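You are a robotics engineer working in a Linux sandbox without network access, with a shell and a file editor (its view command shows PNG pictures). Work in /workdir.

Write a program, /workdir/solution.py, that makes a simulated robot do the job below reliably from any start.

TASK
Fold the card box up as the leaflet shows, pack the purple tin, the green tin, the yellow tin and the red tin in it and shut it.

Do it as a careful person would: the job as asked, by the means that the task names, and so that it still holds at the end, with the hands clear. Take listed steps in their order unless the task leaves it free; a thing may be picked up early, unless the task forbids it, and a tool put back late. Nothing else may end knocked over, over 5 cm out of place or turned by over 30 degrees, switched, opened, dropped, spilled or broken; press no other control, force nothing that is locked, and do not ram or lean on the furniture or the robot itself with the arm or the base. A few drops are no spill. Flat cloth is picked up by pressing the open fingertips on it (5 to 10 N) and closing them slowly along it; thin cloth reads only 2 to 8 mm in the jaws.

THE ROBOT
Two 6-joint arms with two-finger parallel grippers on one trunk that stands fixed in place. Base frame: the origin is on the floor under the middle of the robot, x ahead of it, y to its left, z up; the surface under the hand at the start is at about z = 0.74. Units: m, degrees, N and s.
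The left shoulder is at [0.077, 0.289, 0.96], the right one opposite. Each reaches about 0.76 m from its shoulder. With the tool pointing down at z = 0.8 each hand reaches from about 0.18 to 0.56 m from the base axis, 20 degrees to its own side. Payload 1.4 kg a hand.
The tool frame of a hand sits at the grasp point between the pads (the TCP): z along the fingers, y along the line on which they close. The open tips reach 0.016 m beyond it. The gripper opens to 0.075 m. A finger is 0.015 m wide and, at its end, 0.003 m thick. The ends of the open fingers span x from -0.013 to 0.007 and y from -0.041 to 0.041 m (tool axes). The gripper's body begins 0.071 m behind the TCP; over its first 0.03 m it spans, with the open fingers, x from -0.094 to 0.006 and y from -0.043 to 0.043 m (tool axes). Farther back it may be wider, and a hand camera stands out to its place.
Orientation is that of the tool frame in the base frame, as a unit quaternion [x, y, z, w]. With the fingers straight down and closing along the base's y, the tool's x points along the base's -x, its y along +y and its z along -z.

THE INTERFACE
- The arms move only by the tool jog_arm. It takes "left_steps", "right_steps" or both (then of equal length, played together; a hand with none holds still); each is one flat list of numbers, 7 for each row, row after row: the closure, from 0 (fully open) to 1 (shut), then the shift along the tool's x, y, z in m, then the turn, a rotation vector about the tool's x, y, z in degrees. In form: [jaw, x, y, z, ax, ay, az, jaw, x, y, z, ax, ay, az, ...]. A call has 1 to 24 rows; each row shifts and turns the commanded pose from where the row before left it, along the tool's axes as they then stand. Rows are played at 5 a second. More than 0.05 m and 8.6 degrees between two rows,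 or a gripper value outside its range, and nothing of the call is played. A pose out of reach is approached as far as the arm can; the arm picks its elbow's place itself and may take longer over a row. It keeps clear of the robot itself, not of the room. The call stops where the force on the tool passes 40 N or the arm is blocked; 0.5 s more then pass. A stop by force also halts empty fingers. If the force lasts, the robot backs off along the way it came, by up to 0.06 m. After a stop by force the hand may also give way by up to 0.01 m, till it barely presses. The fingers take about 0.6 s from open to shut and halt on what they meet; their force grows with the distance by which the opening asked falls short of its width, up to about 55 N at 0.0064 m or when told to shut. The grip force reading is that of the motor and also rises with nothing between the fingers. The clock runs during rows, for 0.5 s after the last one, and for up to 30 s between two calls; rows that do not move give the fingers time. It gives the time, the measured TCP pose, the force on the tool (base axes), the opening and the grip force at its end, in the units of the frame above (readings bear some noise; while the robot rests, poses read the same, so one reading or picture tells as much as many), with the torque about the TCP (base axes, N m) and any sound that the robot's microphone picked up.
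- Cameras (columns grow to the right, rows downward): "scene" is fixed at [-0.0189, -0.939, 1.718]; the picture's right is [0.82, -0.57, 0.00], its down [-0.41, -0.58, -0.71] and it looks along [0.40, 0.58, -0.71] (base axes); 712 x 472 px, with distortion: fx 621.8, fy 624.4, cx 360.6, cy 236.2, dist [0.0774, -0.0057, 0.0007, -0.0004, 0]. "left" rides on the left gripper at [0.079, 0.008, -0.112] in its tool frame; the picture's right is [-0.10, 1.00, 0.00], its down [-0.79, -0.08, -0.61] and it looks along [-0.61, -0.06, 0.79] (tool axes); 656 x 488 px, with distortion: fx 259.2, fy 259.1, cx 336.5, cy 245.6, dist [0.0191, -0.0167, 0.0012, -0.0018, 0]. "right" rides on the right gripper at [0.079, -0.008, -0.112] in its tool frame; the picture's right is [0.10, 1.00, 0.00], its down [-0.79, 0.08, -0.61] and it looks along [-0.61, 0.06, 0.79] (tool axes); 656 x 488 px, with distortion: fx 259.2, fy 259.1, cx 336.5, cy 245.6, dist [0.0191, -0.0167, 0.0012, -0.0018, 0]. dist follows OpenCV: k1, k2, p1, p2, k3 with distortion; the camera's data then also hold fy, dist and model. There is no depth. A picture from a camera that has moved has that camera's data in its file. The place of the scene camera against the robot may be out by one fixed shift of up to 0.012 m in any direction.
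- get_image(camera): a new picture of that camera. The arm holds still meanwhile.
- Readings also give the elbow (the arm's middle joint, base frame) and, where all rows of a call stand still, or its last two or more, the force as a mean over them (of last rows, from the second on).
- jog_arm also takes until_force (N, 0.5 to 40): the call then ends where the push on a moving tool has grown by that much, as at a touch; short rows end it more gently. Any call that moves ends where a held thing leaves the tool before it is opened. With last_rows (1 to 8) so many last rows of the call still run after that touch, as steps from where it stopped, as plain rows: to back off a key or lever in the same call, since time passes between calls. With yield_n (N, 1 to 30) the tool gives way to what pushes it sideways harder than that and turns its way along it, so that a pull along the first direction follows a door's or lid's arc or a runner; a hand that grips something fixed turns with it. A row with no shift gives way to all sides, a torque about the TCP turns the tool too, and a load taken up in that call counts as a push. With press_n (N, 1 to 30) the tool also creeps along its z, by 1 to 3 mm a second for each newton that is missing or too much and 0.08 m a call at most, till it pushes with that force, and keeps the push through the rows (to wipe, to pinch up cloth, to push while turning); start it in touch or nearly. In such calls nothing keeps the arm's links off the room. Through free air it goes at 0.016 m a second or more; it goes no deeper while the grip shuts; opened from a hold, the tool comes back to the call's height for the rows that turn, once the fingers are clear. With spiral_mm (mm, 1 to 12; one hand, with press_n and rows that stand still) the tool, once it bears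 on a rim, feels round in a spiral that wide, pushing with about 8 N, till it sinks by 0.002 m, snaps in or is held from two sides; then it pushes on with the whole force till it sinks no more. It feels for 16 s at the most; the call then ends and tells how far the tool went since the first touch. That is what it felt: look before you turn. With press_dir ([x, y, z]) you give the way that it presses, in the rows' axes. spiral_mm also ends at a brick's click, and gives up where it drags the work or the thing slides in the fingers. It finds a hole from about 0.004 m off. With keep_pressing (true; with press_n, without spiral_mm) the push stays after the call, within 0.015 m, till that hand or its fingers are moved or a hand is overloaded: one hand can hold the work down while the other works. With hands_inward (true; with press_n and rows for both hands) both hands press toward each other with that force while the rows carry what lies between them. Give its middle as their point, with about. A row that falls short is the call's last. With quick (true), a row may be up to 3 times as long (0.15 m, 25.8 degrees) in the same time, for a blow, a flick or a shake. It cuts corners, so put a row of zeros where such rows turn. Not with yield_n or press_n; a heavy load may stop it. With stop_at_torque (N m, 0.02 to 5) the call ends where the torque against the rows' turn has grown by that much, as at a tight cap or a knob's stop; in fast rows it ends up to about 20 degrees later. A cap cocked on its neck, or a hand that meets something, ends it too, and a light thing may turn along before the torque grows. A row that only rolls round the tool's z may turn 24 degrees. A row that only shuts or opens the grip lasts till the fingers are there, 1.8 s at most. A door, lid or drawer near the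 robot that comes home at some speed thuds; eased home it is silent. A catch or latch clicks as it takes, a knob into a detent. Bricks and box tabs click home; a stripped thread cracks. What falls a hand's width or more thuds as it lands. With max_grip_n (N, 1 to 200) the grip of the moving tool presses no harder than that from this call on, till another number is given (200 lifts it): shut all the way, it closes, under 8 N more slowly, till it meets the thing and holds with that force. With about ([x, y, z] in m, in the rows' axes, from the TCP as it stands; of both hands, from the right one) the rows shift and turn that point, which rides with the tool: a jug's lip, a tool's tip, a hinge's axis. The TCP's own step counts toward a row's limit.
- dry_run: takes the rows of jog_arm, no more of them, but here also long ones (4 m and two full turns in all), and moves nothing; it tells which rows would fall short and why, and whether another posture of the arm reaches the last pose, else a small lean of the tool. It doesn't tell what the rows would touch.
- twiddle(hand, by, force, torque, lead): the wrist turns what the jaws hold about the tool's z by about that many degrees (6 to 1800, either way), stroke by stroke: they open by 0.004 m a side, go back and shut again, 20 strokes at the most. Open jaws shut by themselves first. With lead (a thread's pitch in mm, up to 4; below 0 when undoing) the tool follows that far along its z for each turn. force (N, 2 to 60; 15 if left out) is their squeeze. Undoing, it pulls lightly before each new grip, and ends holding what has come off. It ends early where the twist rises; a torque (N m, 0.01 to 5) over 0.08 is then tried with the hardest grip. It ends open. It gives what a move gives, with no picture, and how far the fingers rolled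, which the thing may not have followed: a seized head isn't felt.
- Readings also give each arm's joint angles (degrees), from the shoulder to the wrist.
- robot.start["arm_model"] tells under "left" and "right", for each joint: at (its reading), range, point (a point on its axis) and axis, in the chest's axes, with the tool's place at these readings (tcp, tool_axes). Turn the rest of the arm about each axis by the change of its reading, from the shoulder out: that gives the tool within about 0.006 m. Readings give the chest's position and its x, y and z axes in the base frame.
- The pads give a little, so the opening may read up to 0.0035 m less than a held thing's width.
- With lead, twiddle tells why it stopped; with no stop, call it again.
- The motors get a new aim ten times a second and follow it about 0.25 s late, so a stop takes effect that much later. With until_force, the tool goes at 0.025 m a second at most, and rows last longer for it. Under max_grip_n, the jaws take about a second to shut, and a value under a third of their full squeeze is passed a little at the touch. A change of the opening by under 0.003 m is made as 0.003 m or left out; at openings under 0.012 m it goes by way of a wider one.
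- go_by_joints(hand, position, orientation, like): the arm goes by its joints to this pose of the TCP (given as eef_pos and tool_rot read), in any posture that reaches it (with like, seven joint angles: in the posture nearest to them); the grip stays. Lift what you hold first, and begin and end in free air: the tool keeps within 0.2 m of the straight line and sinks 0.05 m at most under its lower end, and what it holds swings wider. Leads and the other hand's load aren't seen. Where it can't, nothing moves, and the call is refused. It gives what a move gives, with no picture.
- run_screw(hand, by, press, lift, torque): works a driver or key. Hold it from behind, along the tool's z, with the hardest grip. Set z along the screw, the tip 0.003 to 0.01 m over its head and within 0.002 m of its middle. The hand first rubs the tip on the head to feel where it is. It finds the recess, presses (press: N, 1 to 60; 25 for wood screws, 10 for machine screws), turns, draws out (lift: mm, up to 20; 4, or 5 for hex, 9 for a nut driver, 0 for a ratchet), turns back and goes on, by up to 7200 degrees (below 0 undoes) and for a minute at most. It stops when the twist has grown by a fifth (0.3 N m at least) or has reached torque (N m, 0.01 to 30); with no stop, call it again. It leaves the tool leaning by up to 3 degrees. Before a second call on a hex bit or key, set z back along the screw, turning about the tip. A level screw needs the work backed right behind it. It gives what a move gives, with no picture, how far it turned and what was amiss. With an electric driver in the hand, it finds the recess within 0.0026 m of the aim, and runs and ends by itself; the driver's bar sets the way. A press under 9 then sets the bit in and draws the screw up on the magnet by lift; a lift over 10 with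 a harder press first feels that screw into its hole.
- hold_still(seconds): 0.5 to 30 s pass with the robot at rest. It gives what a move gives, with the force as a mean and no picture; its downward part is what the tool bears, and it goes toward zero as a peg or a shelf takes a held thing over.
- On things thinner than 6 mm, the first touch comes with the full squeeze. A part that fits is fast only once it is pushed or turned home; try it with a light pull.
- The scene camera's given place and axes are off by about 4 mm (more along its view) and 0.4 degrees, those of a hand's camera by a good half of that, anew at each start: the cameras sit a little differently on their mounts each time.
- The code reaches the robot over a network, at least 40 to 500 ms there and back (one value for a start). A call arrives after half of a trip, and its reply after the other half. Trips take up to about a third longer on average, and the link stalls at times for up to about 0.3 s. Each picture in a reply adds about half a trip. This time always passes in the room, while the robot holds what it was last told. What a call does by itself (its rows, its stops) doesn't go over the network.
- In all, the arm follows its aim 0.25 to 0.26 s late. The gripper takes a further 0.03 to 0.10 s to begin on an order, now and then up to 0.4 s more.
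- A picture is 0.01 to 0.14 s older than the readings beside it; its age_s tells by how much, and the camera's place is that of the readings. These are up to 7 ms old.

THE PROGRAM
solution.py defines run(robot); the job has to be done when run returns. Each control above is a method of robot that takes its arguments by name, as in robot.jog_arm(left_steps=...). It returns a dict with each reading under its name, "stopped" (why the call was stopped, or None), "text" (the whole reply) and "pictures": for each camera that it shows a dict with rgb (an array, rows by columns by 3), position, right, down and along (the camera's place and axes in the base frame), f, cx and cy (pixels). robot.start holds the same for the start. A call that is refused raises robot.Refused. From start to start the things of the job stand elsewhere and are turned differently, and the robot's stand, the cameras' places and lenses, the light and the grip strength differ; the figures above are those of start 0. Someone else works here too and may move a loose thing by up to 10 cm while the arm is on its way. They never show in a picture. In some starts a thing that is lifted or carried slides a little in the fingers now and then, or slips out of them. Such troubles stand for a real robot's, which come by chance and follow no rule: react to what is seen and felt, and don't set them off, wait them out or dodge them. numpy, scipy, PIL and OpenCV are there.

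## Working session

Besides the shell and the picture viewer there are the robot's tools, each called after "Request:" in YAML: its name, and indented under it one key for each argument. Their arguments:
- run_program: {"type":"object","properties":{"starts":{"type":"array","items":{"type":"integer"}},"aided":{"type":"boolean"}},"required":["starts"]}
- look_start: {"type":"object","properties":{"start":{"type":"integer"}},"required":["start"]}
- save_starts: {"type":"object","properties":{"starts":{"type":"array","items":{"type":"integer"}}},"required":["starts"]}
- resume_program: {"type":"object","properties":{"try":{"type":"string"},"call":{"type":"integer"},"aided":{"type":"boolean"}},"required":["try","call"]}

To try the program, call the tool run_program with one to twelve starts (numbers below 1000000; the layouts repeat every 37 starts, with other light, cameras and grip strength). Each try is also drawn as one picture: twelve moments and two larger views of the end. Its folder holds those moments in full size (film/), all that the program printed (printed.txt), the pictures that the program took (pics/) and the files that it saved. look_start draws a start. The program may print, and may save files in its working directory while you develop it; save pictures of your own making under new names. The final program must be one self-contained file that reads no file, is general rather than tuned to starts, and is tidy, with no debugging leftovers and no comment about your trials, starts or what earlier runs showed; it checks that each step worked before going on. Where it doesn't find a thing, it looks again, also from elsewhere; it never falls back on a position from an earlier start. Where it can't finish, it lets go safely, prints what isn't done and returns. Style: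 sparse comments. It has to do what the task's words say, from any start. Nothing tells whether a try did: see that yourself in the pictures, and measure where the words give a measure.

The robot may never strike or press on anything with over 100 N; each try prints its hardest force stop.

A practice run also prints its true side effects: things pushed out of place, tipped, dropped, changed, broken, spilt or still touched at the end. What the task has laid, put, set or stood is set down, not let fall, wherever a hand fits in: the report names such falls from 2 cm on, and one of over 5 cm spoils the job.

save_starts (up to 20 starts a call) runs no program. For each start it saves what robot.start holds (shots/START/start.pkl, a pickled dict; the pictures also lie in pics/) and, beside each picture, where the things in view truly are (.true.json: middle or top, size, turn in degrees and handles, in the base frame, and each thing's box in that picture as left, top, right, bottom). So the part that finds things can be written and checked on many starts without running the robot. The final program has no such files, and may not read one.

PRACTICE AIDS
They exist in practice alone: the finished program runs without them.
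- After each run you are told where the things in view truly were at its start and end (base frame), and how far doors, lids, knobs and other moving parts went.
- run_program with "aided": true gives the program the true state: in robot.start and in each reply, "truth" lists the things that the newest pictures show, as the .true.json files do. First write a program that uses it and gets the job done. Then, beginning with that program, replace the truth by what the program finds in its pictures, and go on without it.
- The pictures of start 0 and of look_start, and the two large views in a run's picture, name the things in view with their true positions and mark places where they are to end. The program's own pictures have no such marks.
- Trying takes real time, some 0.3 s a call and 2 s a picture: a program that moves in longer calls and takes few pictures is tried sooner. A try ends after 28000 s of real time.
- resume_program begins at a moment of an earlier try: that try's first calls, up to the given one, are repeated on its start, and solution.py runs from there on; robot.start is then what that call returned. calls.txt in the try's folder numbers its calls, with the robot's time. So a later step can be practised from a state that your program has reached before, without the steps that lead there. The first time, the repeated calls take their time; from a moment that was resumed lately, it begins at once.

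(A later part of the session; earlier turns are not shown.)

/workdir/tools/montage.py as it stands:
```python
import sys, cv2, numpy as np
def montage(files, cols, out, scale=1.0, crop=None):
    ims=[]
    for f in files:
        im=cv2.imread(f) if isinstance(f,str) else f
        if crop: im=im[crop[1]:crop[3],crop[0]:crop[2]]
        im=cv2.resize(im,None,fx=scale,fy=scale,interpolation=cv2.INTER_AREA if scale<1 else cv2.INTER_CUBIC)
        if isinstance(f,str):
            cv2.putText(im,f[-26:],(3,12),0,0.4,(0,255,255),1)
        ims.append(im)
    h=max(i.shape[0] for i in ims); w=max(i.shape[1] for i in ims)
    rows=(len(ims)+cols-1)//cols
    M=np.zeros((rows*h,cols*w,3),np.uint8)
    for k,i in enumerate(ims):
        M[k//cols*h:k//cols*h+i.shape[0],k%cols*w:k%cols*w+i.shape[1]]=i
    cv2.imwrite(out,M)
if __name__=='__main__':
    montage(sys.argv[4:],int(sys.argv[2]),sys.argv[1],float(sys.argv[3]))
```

View /workdir/tmp/m.png

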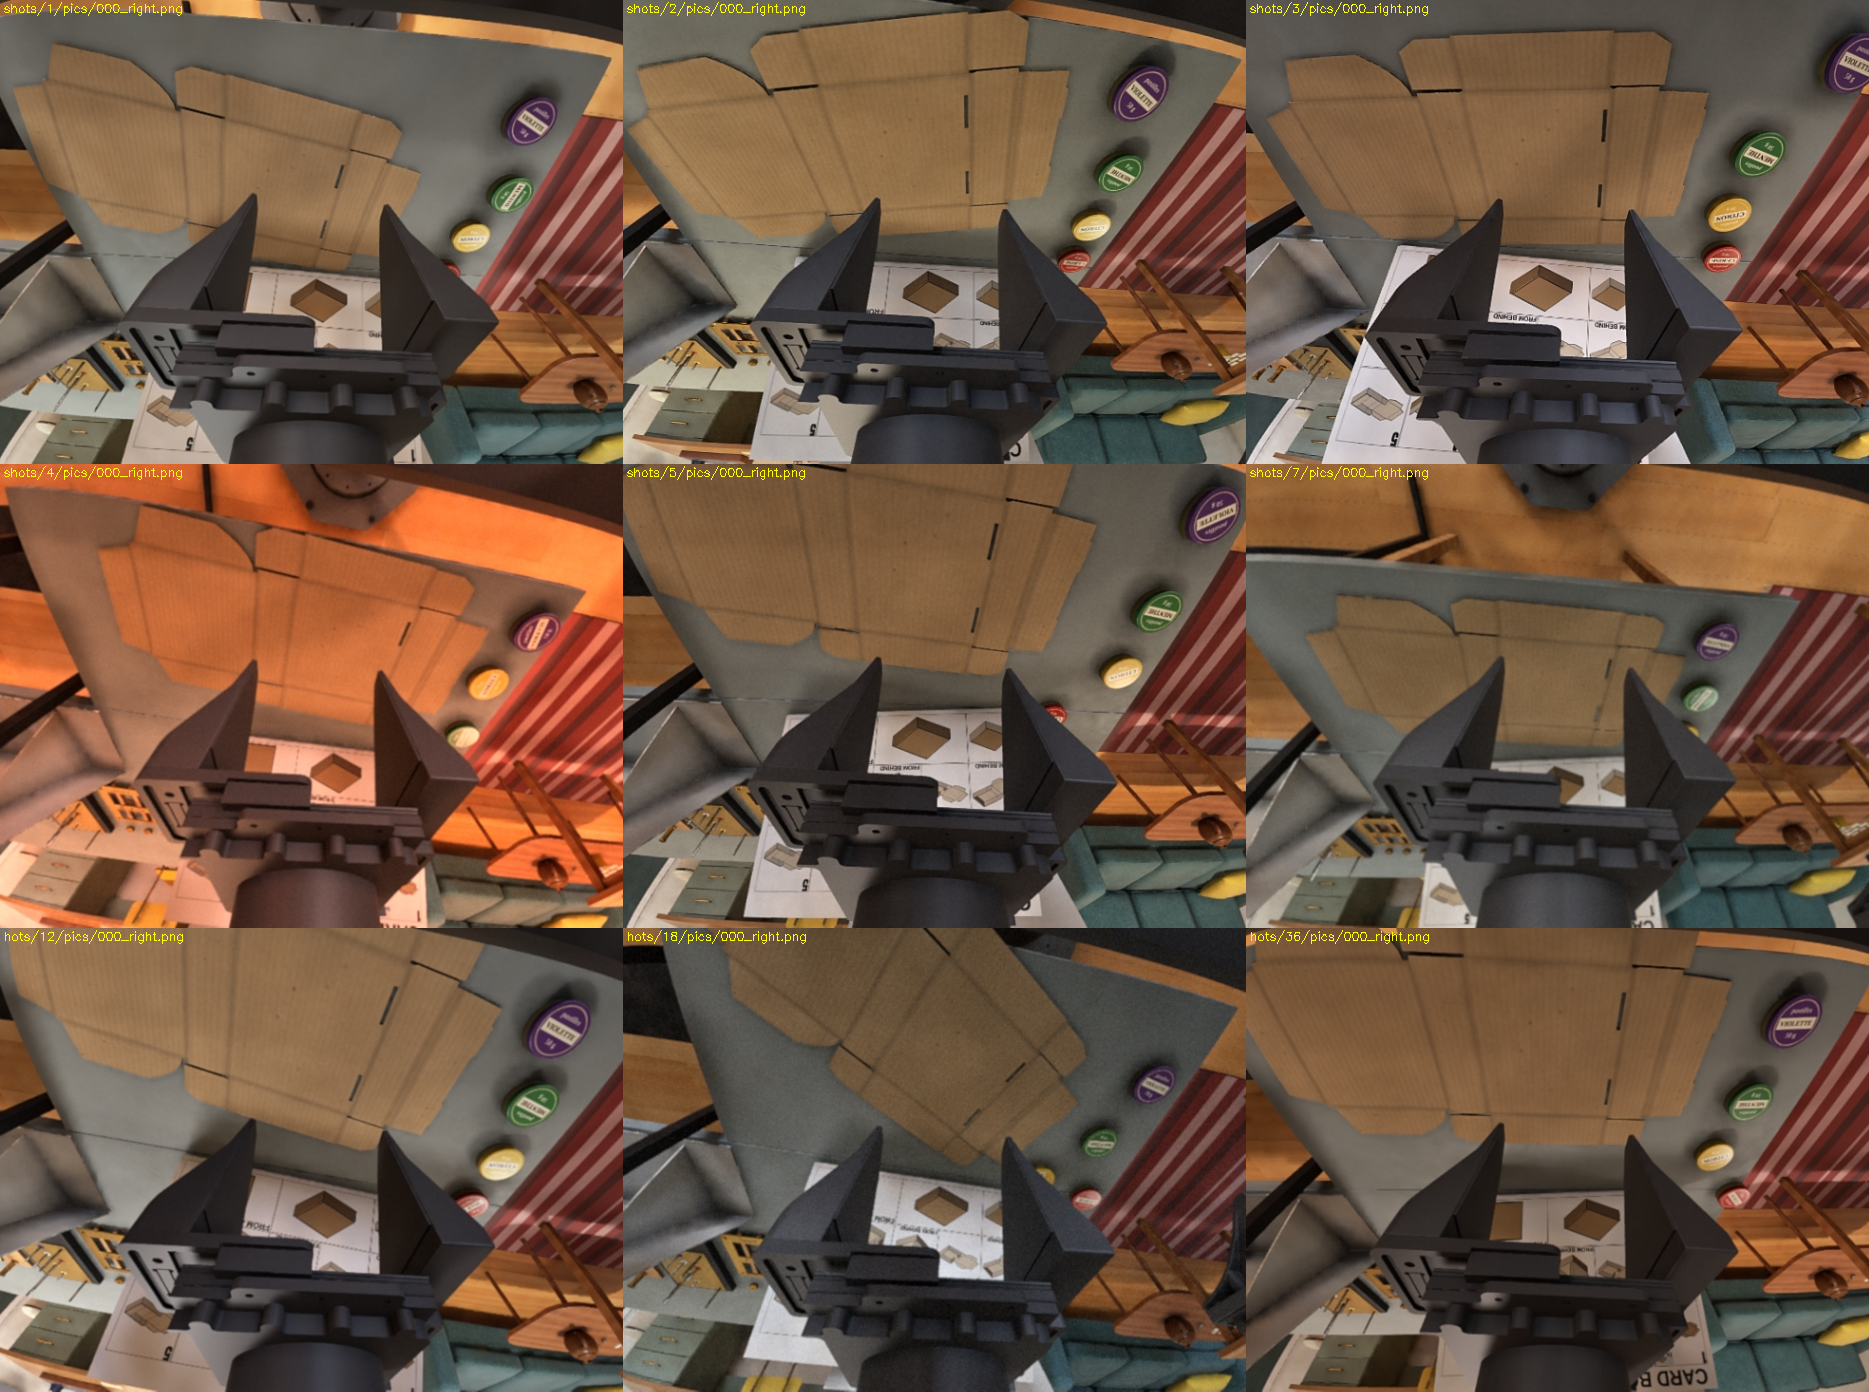

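View /workdir/tmp/a.png

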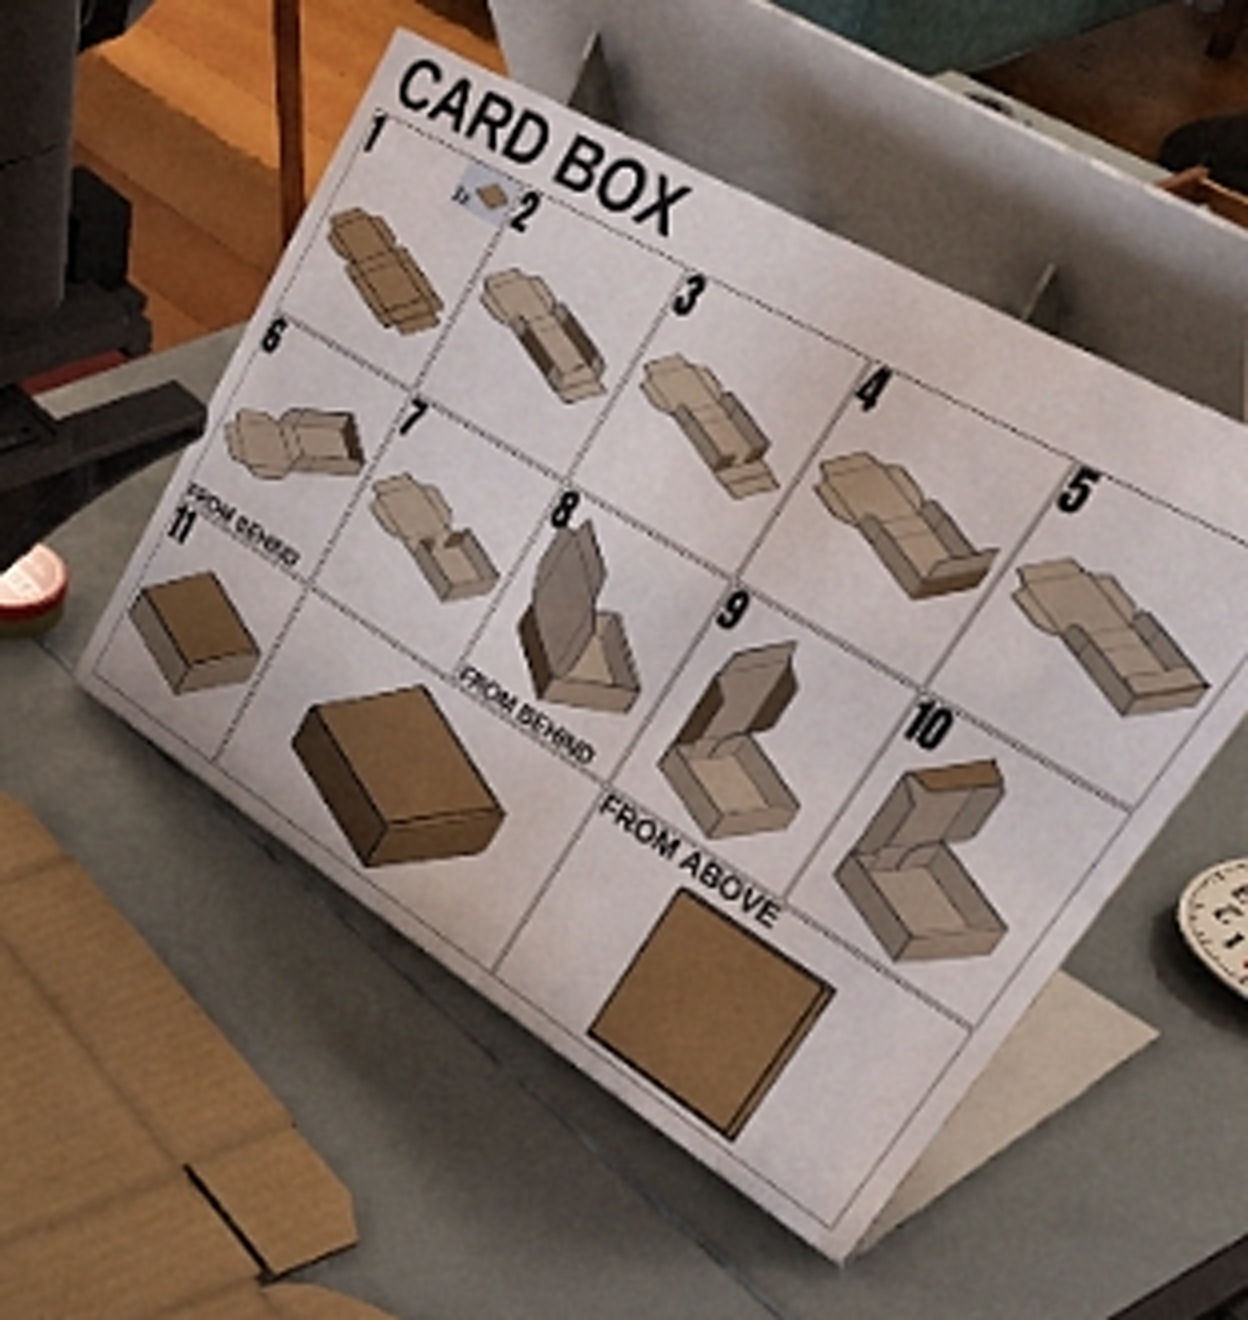

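```bash
cd /workdir; python3 - <<'E'
import json, numpy as np, collections, pickle
A=collections.defaultdict(list)
for s in range(37):
    T={}
    for c in ('scene','left','right'):
        for t in json.load(open(f'/workdir/shots/{s}/pics/000_{c}.true.json'))['things']: T[t['name']]=t
    b=T['card box']; c=np.array(b['centre'])
    d=np.array(T['card box inner wall']['handles'][0])-np.array(T['card box lid']['centre'])
    a=np.arctan2(d[1],d[0])-np.pi/2
    R=np.array([[np.cos(a),-np.sin(a),0],[np.sin(a),np.cos(a),0],[0,0,1]])
    for n,t in T.items():
        if 'tin' in n: continue
        for k in ('centre','pivot','top'):
            if k in t: A[n,k].append(R.T@(np.array(t[k])-c))
        if 'handles' in t: A[n,'h'].append(R.T@(np.array(t['handles'][0])-c))
        if 'axis' in t: A[n,'axis'].append(R.T@(np.array(t['axis']))/1000)
        if 'now' in t: A[n,'now'].append(np.array([t['now']]+t['shut_open'])/1000)
    st=pickle.load(open(f'shots/{s}/start.pkl','rb'))
    p=st['pictures']
    print(s,round(np.degrees(a),1),c[2],st['chest position'],st['left_eef_pos'],st['right_eef_pos'],p['scene']['position'].round(2),p['scene']['f'],p['scene']['rgb'].shape[:2],p['left']['f'],p['left']['rgb'].shape[:2])
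for k,v in A.items(): print(k,len(v),(np.mean(v,0)*1000).round(1),(np.std(v,0)*1000).round(1))
E
```

```text
0 -8.1 0.741 [0.0001, 0.0001, 0.9599] [0.3164, 0.1064, 0.9773] [0.3544, -0.1745, 0.9518] [-0.02 -0.94  1.72] 621.8 (472, 712) 259.2 (488, 656)Traceback (most recent call last):
  File "<stdin>", line 8, in <module>
KeyError: 'card box lid'
```

```bash
cd /workdir; python3 - <<'E'
import json, numpy as np, collections, pickle
A=collections.defaultdict(list)
for s in range(37):
    T={}
    for c in ('scene','left','right'):
        for t in json.load(open(f'/workdir/shots/{s}/pics/000_{c}.true.json'))['things']: T[t['name']]=t
    b=T['card box']; c=np.array(b['centre'])
    d=np.array(T['card box inner wall']['centre'])-np.array(T['card box back wall']['centre'])
    a=np.arctan2(d[1],d[0])-np.pi/2
    R=np.array([[np.cos(a),-np.sin(a),0],[np.sin(a),np.cos(a),0],[0,0,1]])
    for n,t in T.items():
        if 'tin' in n: continue
        for k in ('centre','pivot','top'):
            if k in t: A[n,k].append(R.T@(np.array(t[k])-c))
        if 'handles' in t: A[n,'h'].append(R.T@(np.array(t['handles'][0])-c))
        if 'axis' in t: A[n,'axis'].append(R.T@(np.array(t['axis']))/1000)
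        if 'now' in t: A[n,'now'].append(np.array([t['now']]+t['shut_open'])/1000)
    st=pickle.load(open(f'shots/{s}/start.pkl','rb'))
    p=st['pictures']
    print(s,round(np.degrees(a),1),c[2],st['chest position'][2],np.round(st['left_eef_pos'],2),np.round(st['right_eef_pos'],2),p['scene']['position'].round(2),p['scene']['f'],p['scene']['rgb'].shape[:2],p['left']['f'],p['left']['rgb'].shape[:2])
for k,v in sorted(A.items()): 
    if k[1]!='now': print(k,len(v),(np.mean(v,0)*1000).round(1),(np.std(v,0)*1000).round(1).max())
E
```

```text
0 -8.2 0.741 0.9599 [0.32 0.11 0.98] [ 0.35 -0.17  0.95] [-0.02 -0.94  1.72] 621.8 (472, 712) 259.2 (488, 656)
1 -9.8 0.741 0.9601 [0.33 0.31 1.01] [ 0.27 -0.    0.97] [-0.22 -0.84  1.66] 621.8 (472, 712) 259.2 (488, 656)
2 10.8 0.741 0.9599 [0.34 0.29 1.  ] [ 0.27 -0.02  0.95] [-0.45  1.5   2.16] 621.8 (472, 712) 259.2 (488, 656)
3 4.1 0.741 0.9601 [0.35 0.19 0.95] [ 0.32 -0.1   0.95] [ 0.02 -0.68  1.51] 613.5 (472, 712) 259.2 (488, 656)Traceback (most recent call last):
  File "<stdin>", line 8, in <module>
KeyError: 'card box inner wall'
```

```bash
cd /workdir; python3 - <<'E'
import json, numpy as np, collections, pickle
A=collections.defaultdict(list)
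for s in range(37):
    T={}
    for c in ('scene','left','right'):
        for t in json.load(open(f'/workdir/shots/{s}/pics/000_{c}.true.json'))['things']: T[t['name']]=t
    b=T['card box']; c=np.array(b['centre'])
    a=np.radians(b['yaw']-180)
    R=np.array([[np.cos(a),-np.sin(a),0],[np.sin(a),np.cos(a),0],[0,0,1]])
    for n,t in T.items():
        if 'tin' in n: continue
        for k in ('centre','pivot','top'):
            if k in t: A[n,k].append(R.T@(np.array(t[k])-c))
        if 'handles' in t: A[n,'h'].append(R.T@(np.array(t['handles'][0])-c))
        if 'axis' in t: A[n,'axis'].append(R.T@(np.array(t['axis']))/1000)
        if 'now' in t: A[n,'now'].append(np.array([t['now']]+t['shut_open'])/1000)
    st=pickle.load(open(f'shots/{s}/start.pkl','rb'))
    p=st['pictures']
    print(s,np.round(st['left_eef_pos'],2),np.round(st['right_eef_pos'],2),p['scene']['position'].round(2),p['scene']['f'],p['left']['f'],p['right']['f'])
for k,v in sorted(A.items()): 
    if k[1]!='now': print(k,len(v),(np.mean(v,0)*1000).round(1),(np.std(v,0)*1000).round(1).max())
E
```

```text
0 [0.32 0.11 0.98] [ 0.35 -0.17  0.95] [-0.02 -0.94  1.72] 621.8 259.2 259.2
1 [0.33 0.31 1.01] [ 0.27 -0.    0.97] [-0.22 -0.84  1.66] 621.8 259.2 259.2
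2 [0.34 0.29 1.  ] [ 0.27 -0.02  0.95] [-0.45  1.5   2.16] 621.8 259.2 259.2
3 [0.35 0.19 0.95] [ 0.32 -0.1   0.95] [ 0.02 -0.68  1.51] 613.5 259.2 259.2
4 [0.31 0.31 1.03] [ 0.27 -0.    0.98] [-0.02  1.08  1.31] 621.8 259.2 259.2
5 [0.35 0.19 0.95] [ 0.31 -0.13  0.97] [-0.04 -0.71  1.46] 621.8 259.2 259.2
6 [0.33 0.08 0.95] [ 0.32 -0.24  1.01] [ 0.04 -1.01  1.73] 621.8 259.2 259.2
7 [0.3  0.26 0.98] [ 0.27 -0.    0.95] [ 0.22 -0.7   1.42] 522.1 259.2 259.2
8 [0.32 0.23 0.95] [ 0.27 -0.04  0.97] [-0.13 -0.64  1.42] 509.7 259.2 259.2
9 [0.36 0.17 0.95] [ 0.32 -0.11  0.97] [ 0.07 -0.75  1.5 ] 621.8 259.2 259.2
10 [0.3  0.16 1.  ] [ 0.31 -0.13  0.99] [ 0.24 -0.67  1.6 ] 486.7 259.2 259.2
11 [0.29 0.16 1.02] [ 0.33 -0.07  0.95] [ 0.   -0.74  1.42] 621.8 259.2 259.2
12 [0.29 0.17 0.99] [ 0.27 -0.05  0.95] [0.13 0.74 1.19] 621.8 259.2 259.2
13 [0.27 0.44 1.01] [ 0.34 -0.2   0.97] [ 0.12 -0.7   1.59] 421.2 259.2 259.2
14 [0.38 0.31 0.95] [ 0.26 -0.07  0.98] [-0.01 -0.62  1.89] 602.1 259.2 259.2
15 [0.38 0.25 0.95] [ 0.27 -0.06  0.95] [ 0.14 -0.79  1.35] 553.9 259.2 259.2
16 [0.31 0.25 1.01] [0.27 0.01 0.95] [-0.09 -0.68  1.41] 621.8 259.2 259.2
17 [0.27 0.29 0.95] [ 0.27 -0.03  0.95] [ 0.09 -0.58  1.6 ] 469.8 259.2 259.2
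18 [0.35 0.19 0.95] [ 0.3  -0.15  1.01] [ 0.1  -0.75  1.52] 517.6 259.2 259.2
19 [0.25 0.47 1.  ] [ 0.26 -0.08  0.99] [ 0.17 -0.61  1.65] 413.8 259.2 259.2
20 [0.34 0.2  0.95] [ 0.26 -0.07  1.  ] [-0.15 -0.79  1.77] 621.8 259.2 259.2
21 [0.3  0.14 0.99] [ 0.32 -0.1   0.95] [ 0.12 -0.7   1.5 ] 480.8 259.2 259.2
22 [0.28 0.43 1.  ] [ 0.3  -0.15  0.99] [ 0.19 -0.69  1.67] 439.1 259.2 259.2
23 [0.36 0.16 0.95] [ 0.31 -0.13  0.95] [ 0.   -0.66  1.46] 486.1 259.2 259.2
24 [0.29 0.42 0.99] [ 0.36 -0.24  0.95] [-0.38 -1.39  1.76] 621.8 259.2 259.2
25 [0.35 0.19 0.97] [ 0.33 -0.07  0.95] [ 0.11 -0.77  1.44] 531.5 259.2 259.2
26 [0.3  0.56 0.95] [ 0.32 -0.1   0.95] [0.05 0.5  1.7 ] 458.6 259.2 259.2
27 [0.28 0.43 1.  ] [ 0.32 -0.23  0.95] [0.05 0.46 1.67] 621.8 259.2 259.2
28 [0.33 0.22 0.95] [ 0.32 -0.08  0.95] [ 0.02 -0.69  1.55] 621.8 259.2 259.2
29 [0.34 0.2  0.95] [ 0.26 -0.09  1.02] [-0.04 -0.64  1.56] 497.4 259.2 259.2
30 [0.32 0.1  0.95] [ 0.34 -0.19  0.95] [-0.01 -0.86  1.5 ] 621.8 259.2 259.2
31 [0.26 0.1  1.01] [ 0.31 -0.13  1.  ] [-0.01 -0.72  1.42] 511.1 259.2 259.2
32 [0.34 0.2  0.95] [ 0.33 -0.08  0.95] [ 0.16 -0.79  1.4 ] 588.0 259.2 259.2
33 [0.31 0.25 1.  ] [ 0.26 -0.08  1.02] [ 0.09 -0.66  1.55] 520.3 259.2 259.2
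34 [0.28 0.18 1.02] [ 0.26 -0.09  1.  ] [ 0.08 -0.73  1.45] 472.6 259.2 259.2
35 [0.31 0.12 0.95] [ 0.36 -0.17  0.95] [ 0.14 -0.99  1.7 ] 621.8 259.2 259.2
36 [0.37 0.35 0.95] [ 0.27 -0.04  0.95] [ 0.13 -0.77  1.41] 621.8 259.2 259.2
('box leaflet', 'centre') 1 [318.5  69.  132. ] 0.0
('card box', 'centre') 37 [0. 0. 0.] 0.0
('card box back wall', 'axis') 37 [-1. -0.  0.] 0.0
('card box back wall', 'centre') 37 [   0.3 -112.4    0. ] 0.5
('card box back wall', 'pivot') 37 [  0.2 -86.7   0. ] 0.6
('card box front wall', 'axis') 37 [1. 0. 0.] 0.0
('card box front wall', 'centre') 37 [-1.000e-01  1.123e+02  0.000e+00] 0.7
('card box front wall', 'pivot') 37 [-0.1 86.5  0. ] 0.7
('card box inner wall', 'axis') 35 [1. 0. 0.] 0.0
('card box inner wall', 'centre') 35 [ -0.2 169.5   0. ] 0.8
('card box inner wall', 'h') 35 [ -0.2 186.5   0. ] 1.1
('card box inner wall', 'pivot') 35 [ -0.2 144.4   0. ] 0.7
('card box inside', 'top') 37 [-0.  -1.8  2. ] 0.5
('card box left back ear', 'axis') 21 [-1. -0.  0.] 0.0
('card box left back ear', 'centre') 21 [ 112.2 -111.8    0. ] 0.7
('card box left back ear', 'h') 21 [ 102.  -133.6    0. ] 0.7
('card box left back ear', 'pivot') 21 [112.8 -83.2   0. ] 0.6
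('card box left front ear', 'axis') 24 [1. 0. 0.] 0.0
('card box left front ear', 'centre') 24 [111.9 112.5   0. ] 0.7
('card box left front ear', 'h') 24 [101.8 135.3   0. ] 0.7
('card box left front ear', 'pivot') 24 [112.6  83.2   0. ] 0.6
('card box left side', 'axis') 35 [ 0. -1.  0.] 0.0
('card box left side', 'centre') 35 [1.123e+02 1.000e-01 0.000e+00] 0.7
('card box left side', 'pivot') 35 [86.7  0.1  0. ] 0.5
('card box lid', 'axis') 11 [-1. -0.  0.] 0.0
('card box lid', 'centre') 11 [ 2.000e-01 -2.194e+02  0.000e+00] 1.0
('card box lid', 'pivot') 11 [   0.3 -137.7    0. ] 0.6
('card box right back ear', 'axis') 36 [-1. -0.  0.] 0.0
('card box right back ear', 'centre') 36 [-111.8 -112.1    0. ] 0.6
('card box right back ear', 'h') 36 [-107.5 -134.     0. ] 0.7
('card box right back ear', 'pivot') 36 [-112.5  -83.5    0. ] 0.6
('card box right front ear', 'axis') 37 [1. 0. 0.] 0.0
('card box right front ear', 'centre') 37 [-112.2  112.2    0. ] 0.7
('card box right front ear', 'h') 37 [-107.9  134.9    0. ] 0.7
('card box right front ear', 'pivot') 37 [-112.9   82.9    0. ] 0.7
('card box right lid wing', 'axis') 22 [-0.  1.  0.] 0.0
('card box right lid wing', 'centre') 22 [-101.6 -222.9    0. ] 1.0
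('card box right lid wing', 'h') 22 [-116.7 -234.7    0. ] 0.9
('card box right lid wing', 'pivot') 22 [ -81.7 -219.5    0. ] 0.9
('card box right side', 'axis') 37 [-0.  1.  0.] 0.0
('card box right side', 'centre') 37 [-112.1   -0.3    0. ] 0.7
('card box right side', 'pivot') 37 [-86.4  -0.3   0. ] 0.5
('card box wall top', 'axis') 37 [1. 0. 0.] 0.0
('card box wall top', 'centre') 37 [ -0.2 141.1   0. ] 0.8
('card box wall top', 'pivot') 37 [ -0.  137.4   0. ] 0.7
```

```bash
cd /workdir; mkdir -p src
cat > solution.py <<'E'
import numpy as np, pickle
from scipy.spatial.transform import Rotation as Rot
def pose(r,h): return np.array(r[h+'_eef_pos']), Rot.from_quat(r[h+'_tool_rot'])
DOWN=Rot.from_quat([0,1,0,0])
def rows(p0,R0,p1,R1,jaw,n=None):
    d=(R0.inv()*R1).as_rotvec()
    if n is None: n=max(1,int(np.ceil(max(np.linalg.norm(p1-p0)/0.03,np.degrees(np.linalg.norm(d))/8))))
    out=[];R=R0
    for i in range(n):
        out+= [jaw,*R.inv().apply((p1-p0)/n),*np.degrees(d/n)]
        R=R*Rot.from_rotvec(d/n)
    return [float(x) for x in out]
def run(robot):
    r=robot.start
    print([a for a in dir(robot) if not a.startswith('_')])
    cmd={h:pose(r,h) for h in('left','right')}
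    def go(h,p,R,jaw=0):
        p=np.array(p,float)
        r=robot.jog_arm(**{h+'_steps':rows(*cmd[h],p,R,jaw)})
        cmd[h]=(p,R)
        q,Q=pose(r,h)
        print(h,r['time'],'err',((q-p)*1000).round(1),np.degrees((Q*R.inv()).as_rotvec()).round(1),r[h+'_wrist_force'],r['stopped'],list(r.get('pictures',{})))
        return r
    for i in range(3): r=go('right',*cmd['right'])
    print(r['text'])
    print({k:v for k,v in r.items() if k not in('text','pictures')})
    go('left',[0.3,0.25,0.98],DOWN)
    go('right',[0.36,-0.1,0.98],DOWN)
    r=robot.get_image(camera='right'); print(r['text'],r['time'] if 'time' in r else None,list(r))
    go('right',[0.40,-0.1,1.0],Rot.from_euler('y',-15,degrees=True)*DOWN)
    robot.get_image(camera='right')
    go('right',[0.36,-0.18,0.95],Rot.from_euler('y',30,degrees=True)*DOWN)
    robot.get_image(camera='right')
    go('right',[0.36,-0.28,0.95],Rot.from_euler('y',30,degrees=True)*DOWN)
    robot.get_image(camera='right')
    go('right',[0.36,-0.08,0.95],Rot.from_euler('y',30,degrees=True)*DOWN)
    robot.get_image(camera='right')
    go('right',[0.36,-0.1,0.85],DOWN)
    go('left',[0.36,0.08,0.9],Rot.from_euler('z',-90,degrees=True)*DOWN)
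    robot.get_image(camera='left')
    go('right',[0.36,-0.1,0.85],Rot.from_euler('z',90,degrees=True)*DOWN)
    robot.get_image(camera='left')
    go('right',[0.36,-0.1,0.85],Rot.from_euler('z',45,degrees=True)*DOWN,1)
    robot.get_image(camera='left')
    go('right',[0.36,-0.1,0.85],DOWN,1)
    robot.get_image(camera='left')
    robot.get_image(camera='right')
    robot.get_image(camera='scene')
    print(robot.dry_run(right_steps=rows(*cmd['right'],np.array([0.7,-0.1,0.76]),DOWN,1,2))['text'])
E
```

```text
(no output)
```

Request:
run_program:
  starts: [3]
  aided: true

```text
start 3: the program ran to its end; ended at 25 s after 26 calls; force stops 0; side effects: none; picture: runs/003_start3/film.png
truly, at the start (base frame, m): card box middle [0.369, -0.141, 0.741], turned -176.0 degrees; purple tin middle [0.235, 0.179, 0.75], turned 81.0 degrees; card box inside top [0.369, -0.143, 0.743], turned -176.0 degrees; green tin middle [0.335, 0.126, 0.75], turned -106.0 degrees; yellow tin middle [0.421, 0.127, 0.75], turned -72.0 degrees; red tin middle [0.504, 0.153, 0.75], turned -85.0 degrees; card box right side middle [0.257, -0.15, 0.741], turned to 0.0 degrees (shut 90.0, open 0.0); card box front wall middle [0.361, -0.029, 0.741], turned to -0.0 degrees (shut 90.0, open 0.0); card box right front ear middle [0.249, -0.037, 0.741], turned to -0.0 degrees (shut 90.0, open 0.0); card box wall top middle [0.359, 0.0, 0.741], turned to -0.0 degrees (shut 90.0, open 0.0); card box inner wall middle [0.357, 0.028, 0.741], turned to -0.0 degrees (shut 90.0, open 0.0); card box back wall middle [0.377, -0.253, 0.741], turned to -0.0 degrees (shut 90.0, open 0.0); card box left side middle [0.481, -0.133, 0.741], turned to 0.0 degrees (shut 90.0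, open 0.0); card box right back ear middle [0.266, -0.261, 0.741], turned to 0.0 degrees (shut 90.0, open 0.0); card box left front ear middle [0.473, -0.021, 0.741], turned to -0.0 degrees (shut 90.0, open 0.0); card box left back ear middle [0.489, -0.244, 0.741], turned to 0.0 degrees (shut 90.0, open 0.0)
truly, at the end (base frame, m): card box middle [0.369, -0.141, 0.741], turned -176.0 degrees; purple tin middle [0.235, 0.179, 0.75], turned 81.0 degrees; card box inside top [0.369, -0.143, 0.743], turned -176.0 degrees; green tin middle [0.335, 0.126, 0.75], turned -106.0 degrees; yellow tin middle [0.421, 0.127, 0.75], turned -72.0 degrees; red tin middle [0.504, 0.153, 0.75], turned -85.0 degrees; card box left side middle [0.481, -0.133, 0.741], turned to 0.0 degrees (shut 90.0, open 0.0); card box inner wall middle [0.357, 0.028, 0.741], turned to -0.0 degrees (shut 90.0, open 0.0); card box wall top middle [0.359, 0.0, 0.741], turned to -0.0 degrees (shut 90.0, open 0.0); card box left front ear middle [0.473, -0.021, 0.741], turned to -0.0 degrees (shut 90.0, open 0.0); card box front wall middle [0.361, -0.029, 0.741], turned to -0.0 degrees (shut 90.0, open 0.0); card box left back ear middle [0.489, -0.244, 0.741], turned to 0.0 degrees (shut 90.0, open 0.0); card box back wall middle [0.377, -0.253, 0.741], turned to -0.0 degrees (shut 90.0, open 0.0); box leaflet middle [0.633, -0.182, 0.873], turned -93.0 degrees; card box right side middle [0.257, -0.15, 0.741], turned to 0.0 degrees (shut 90.0, open 0.0); card box right front ear middle [0.249, -0.037, 0.741], turned to -0.0 degrees (shut 90.0, open 0.0)
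truly, parts that move: card box right side turns from 90 (shut) to 0 (open) degrees: 0 at the start, 0 to 0 on the way, 0 at the end; card box front wall turns from 90 (shut) to 0 (open) degrees: -0 at the start, -0 to -0 on the way, -0 at the end; card box right front ear turns from 90 (shut) to 0 (open) degrees: -0 at the start, -0 to -0 on the way, -0 at the end; card box wall top turns from 90 (shut) to 0 (open) degrees: -0 at the start, -0 to -0 on the way, -0 at the end; card box inner wall turns from 90 (shut) to 0 (open) degrees: -0 at the start, -0 to -0 on the way, -0 at the end; card box back wall turns from 90 (shut) to 0 (open) degrees: -0 at the start, -0 to -0 on the way, -0 at the end; card box left side turns from 90 (shut) to 0 (open) degrees: 0 at the start, 0 to 0 on the way, 0 at the end; card box right back ear turns from 90 (shut) to 0 (open) degrees: 0 at the start, 0 to 0 on the way, 0 at the end
 0.07, 0.0], 'pivot': [0.359, -0.004, 0.741], 'now': -0.0, 'shut_open': [90.0, 0.0]}, {'name': 'card box inner wall', 'centre': [0.357, 0.028, 0.741], 'handles': [[0.355, 0.045, 0.741]], 'moves': 'turns', 'axis': [1.0, 0.07, 0.0], 'pivot': [0.358, 0.003, 0.741], 'now': -0.0, 'shut_open': [90.0, 0.0]}, {'name': 'card box back wall', 'centre': [0.377, -0.253, 0.741], 'moves': 'turns', 'axis': [-1.0, -0.07, 0.0], 'pivot': [0.376, -0.228, 0.741], 'now': -0.0, 'shut_open': [90.0, 0.0]}, {'name': 'card box left side', 'centre': [0.481, -0.133, 0.741], 'moves': 'turns', 'axis': [0.07, -1.0, 0.0], 'pivot': [0.455, -0.135, 0.741], 'now': 0.0, 'shut_open': [90.0, 0.0]}, {'name': 'card box right back ear', 'centre': [0.266, -0.261, 0.741], 'handles': [[0.272, -0.283, 0.741]], 'moves': 'turns', 'axis': [-1.0, -0.07, 0.0], 'pivot': [0.263, -0.233, 0.741], 'now': 0.0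, 'shut_open': [90.0, 0.0]}, {'name': 'card box left front ear', 'centre': [0.473, -0.021, 0.741], 'handles': [[0.461, 0.001, 0.741]], 'moves': 'turns', 'axis': [1.0, 0.07, 0.0], 'pivot': [0.475, -0.05, 0.741], 'now': -0.0, 'shut_open': [90.0, 0.0]}, {'name': 'card box left back ear', 'centre': [0.489, -0.244, 0.741], 'handles': [[0.481, -0.267, 0.741]], 'moves': 'turns', 'axis': [-1.0, -0.07, 0.0], 'pivot': [0.488, -0.216, 0.741], 'now': 0.0, 'shut_open': [90.0, 0.0]}]}
left 3.9 err [ 2.  -0.4 -0.3] [ 0.3 -0.6  0.9] [1.7, 0.1, 1.0] None []
right 5.0 err [ 4.2  4.7 -1.3] [ 0.9 -1.6 -0.2] [-2.8, -1.9, -0.5] None []
taken None ['stopped', 'text', 'taken', 'truth', 'pictures']
right 6.5 err [-6.2  1.1 -1.4] [ 0.3  2.  -0.4] [3.5, 2.1, 1.4] None []
right 8.1 err [26.9 46.9 28.9] [ -0.1 -27.7  -0.4] [-4.1, -2.3, -1.6] None []
right 9.9 err [21.2 48.7 26.7] [ -0.  -25.8  -1. ] [3.1, 0.1, 1.5] None []
right 11.8 err [ 24.  -28.6  25.5] [  0.8 -27.9   0.7] [-4.2, -1.9, -2.2] None []
right 13.7 err [ 51.8 -32.3  33.1] [ -0.6 -23.1  -0.1] [3.9, 1.6, -0.3] None []
left 16.8 err [-4.4  1.4  0.1] [0.2 0.3 1.6] [-2.0, 2.0, 0.1] None []
right 19.1 err [ 65.3 -27.6  37.9] [ 12.  -24.6 -47.6] [0.5, -0.2, 0.7] None []
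right 21.4 err [ 65.  -31.2  36.1] [ 10.1 -25.1 -45.1] [2.7, 1.8, -0.7] None []
right 23.6 err [ 63.6 -31.6  34.5] [ 10.  -24.8 -45. ] [2.0, 1.9, -0.9] None []
right hand would fall short: row 2 (row 2: the arm can't take that pose from this posture; short by 0.042 m and 0.0 degrees; no clear posture reaches the last pose from here; it does with the tool turned by [-1.0, -15.0, 0.0] degrees about the base axes)
```

```bash
cd /workdir/runs/003_start3; ls . pics film; cut -c1-400 printed.txt | head -32; cut -c1-200 calls.txt | head -12; cd /workdir; python3 tools/montage.py tmp/m.png 3 1 runs/003_start3/pics/*.png
```

```text
.:
calls.txt
film
film.png
pics
printed.txt
solution.py

film:
00_0s.png
01_5s.png
02_5s.png
03_10s.png
04_10s.png
05_17s.png
06_17s.png
07_24s.png
08_24s.png
09_24s.png
10_24s.png
11_25s.png

pics:
000_left.json
000_left.png
000_right.json
000_right.png
000_scene.json
000_scene.png
007_right.json
007_right.png
009_right.json
009_right.png
011_right.json
011_right.png
013_right.json
013_right.png
016_right.json
016_right.png
020_left.json
020_left.png
022_left.json
022_left.png
024_left.json
024_left.png
027_left.json
027_left.png
028_right.json
028_right.png
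029_scene.json
029_scene.png
['Refused', 'start']
right 0.8 err [0.1 0.2 0.1] [0.1 0.  0.1] [0.1, 0.0, -0.7] None []
right 1.7 err [0.1 0.2 0.1] [0.1 0.  0.1] [0.2, 0.3, -0.1] None []
right 2.6 err [0.1 0.2 0.1] [0.1 0.  0.1] [0.2, 0.0, 0.9] None []
time: 2.6
left_eef_pos: [0.3497, 0.1877, 0.9516]
left_tool_rot: [0.004, 1.0, 0.001, 0.005]
left_wrist_force: [0.2, -0.2, -0.8]
left_mean force: [-0.24, -0.21, 0.29]
left_moment: [0.04, 0.05, -0.02]
left_grip_width: 0.075
left_gripper_force: 0.0
left_joint angles: [18.8, 17.3, 0.0, 90.9, 71.3, 90.3, 18.3]
left_elbow: [0.153, 0.2679, 1.2121]
right_eef_pos: [0.3204, -0.0983, 0.9521]
right_tool_rot: [-0.005, 1.0, 0.003, 0.003]
right_wrist_force: [0.2, 0.0, 0.9]
right_mean force: [-0.2, -0.3, 0.19]
right_moment: [0.01, 0.04, 0.0]
right_grip_width: 0.075
right_gripper_force: 0.1
right_joint angles: [33.6, 20.3, 0.0, 86.9, 72.3, 90.0, 33.0]
right_elbow: [0.1531, -0.2381, 1.2079]
right joints allow a turn about the tool's z of: [80.0, -160.0]
chest position: [0.0001, 0.0002, 0.9601]
chest axes: [[1.0, 0.0, 0.0], [0.0, 1.0, 0.0], [0.0, 0.0, 1.0]]
{'stopped': None, 'time': 2.6, 'left_eef_pos': [0.3497, 0.1877, 0.9516], 'left_tool_rot': [0.004, 1.0, 0.001, 0.005], 'left_wrist_force': [0.2, -0.2, -0.8], 'left_mean force': [-0.24, -0.21, 0.29], 'left_moment': [0.04, 0.05, -0.02], 'left_grip_width': 0.075, 'left_gripper_force': 0.0, 'left_joint angles': [18.8, 17.3, 0.0, 90.9, 71.3, 90.3, 18.3], 'left_elbow': [0.153, 0.2679, 1.2121], 'right_eef
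left 3.9 err [ 2.  -0.4 -0.3] [ 0.3 -0.6  0.9] [1.7, 0.1, 1.0] None []
right 5.0 err [ 4.2  4.7 -1.3] [ 0.9 -1.6 -0.2] [-2.8, -1.9, -0.5] None []
taken None ['stopped', 'text', 'taken', 'truth', 'pictures']
right 6.5 err [-6.2  1.1 -1.4] [ 0.3  2.  -0.4] [3.5, 2.1, 1.4] None []
right 8.1 err [26.9 46.9 28.9] [ -0.1 -27.7  -0.4] [-4.1, -2.3, -1.6] None []
1 0.8 s jog_arm
2 1.7 s jog_arm
3 2.6 s jog_arm
4 3.9 s jog_arm
5 5.0 s jog_arm
6 5.2 s get_image
7 6.5 s jog_arm
8 6.7 s get_image
9 8.1 s jog_arm
10 8.3 s get_image
11 9.9 s jog_arm
12 10.1 s get_image
```

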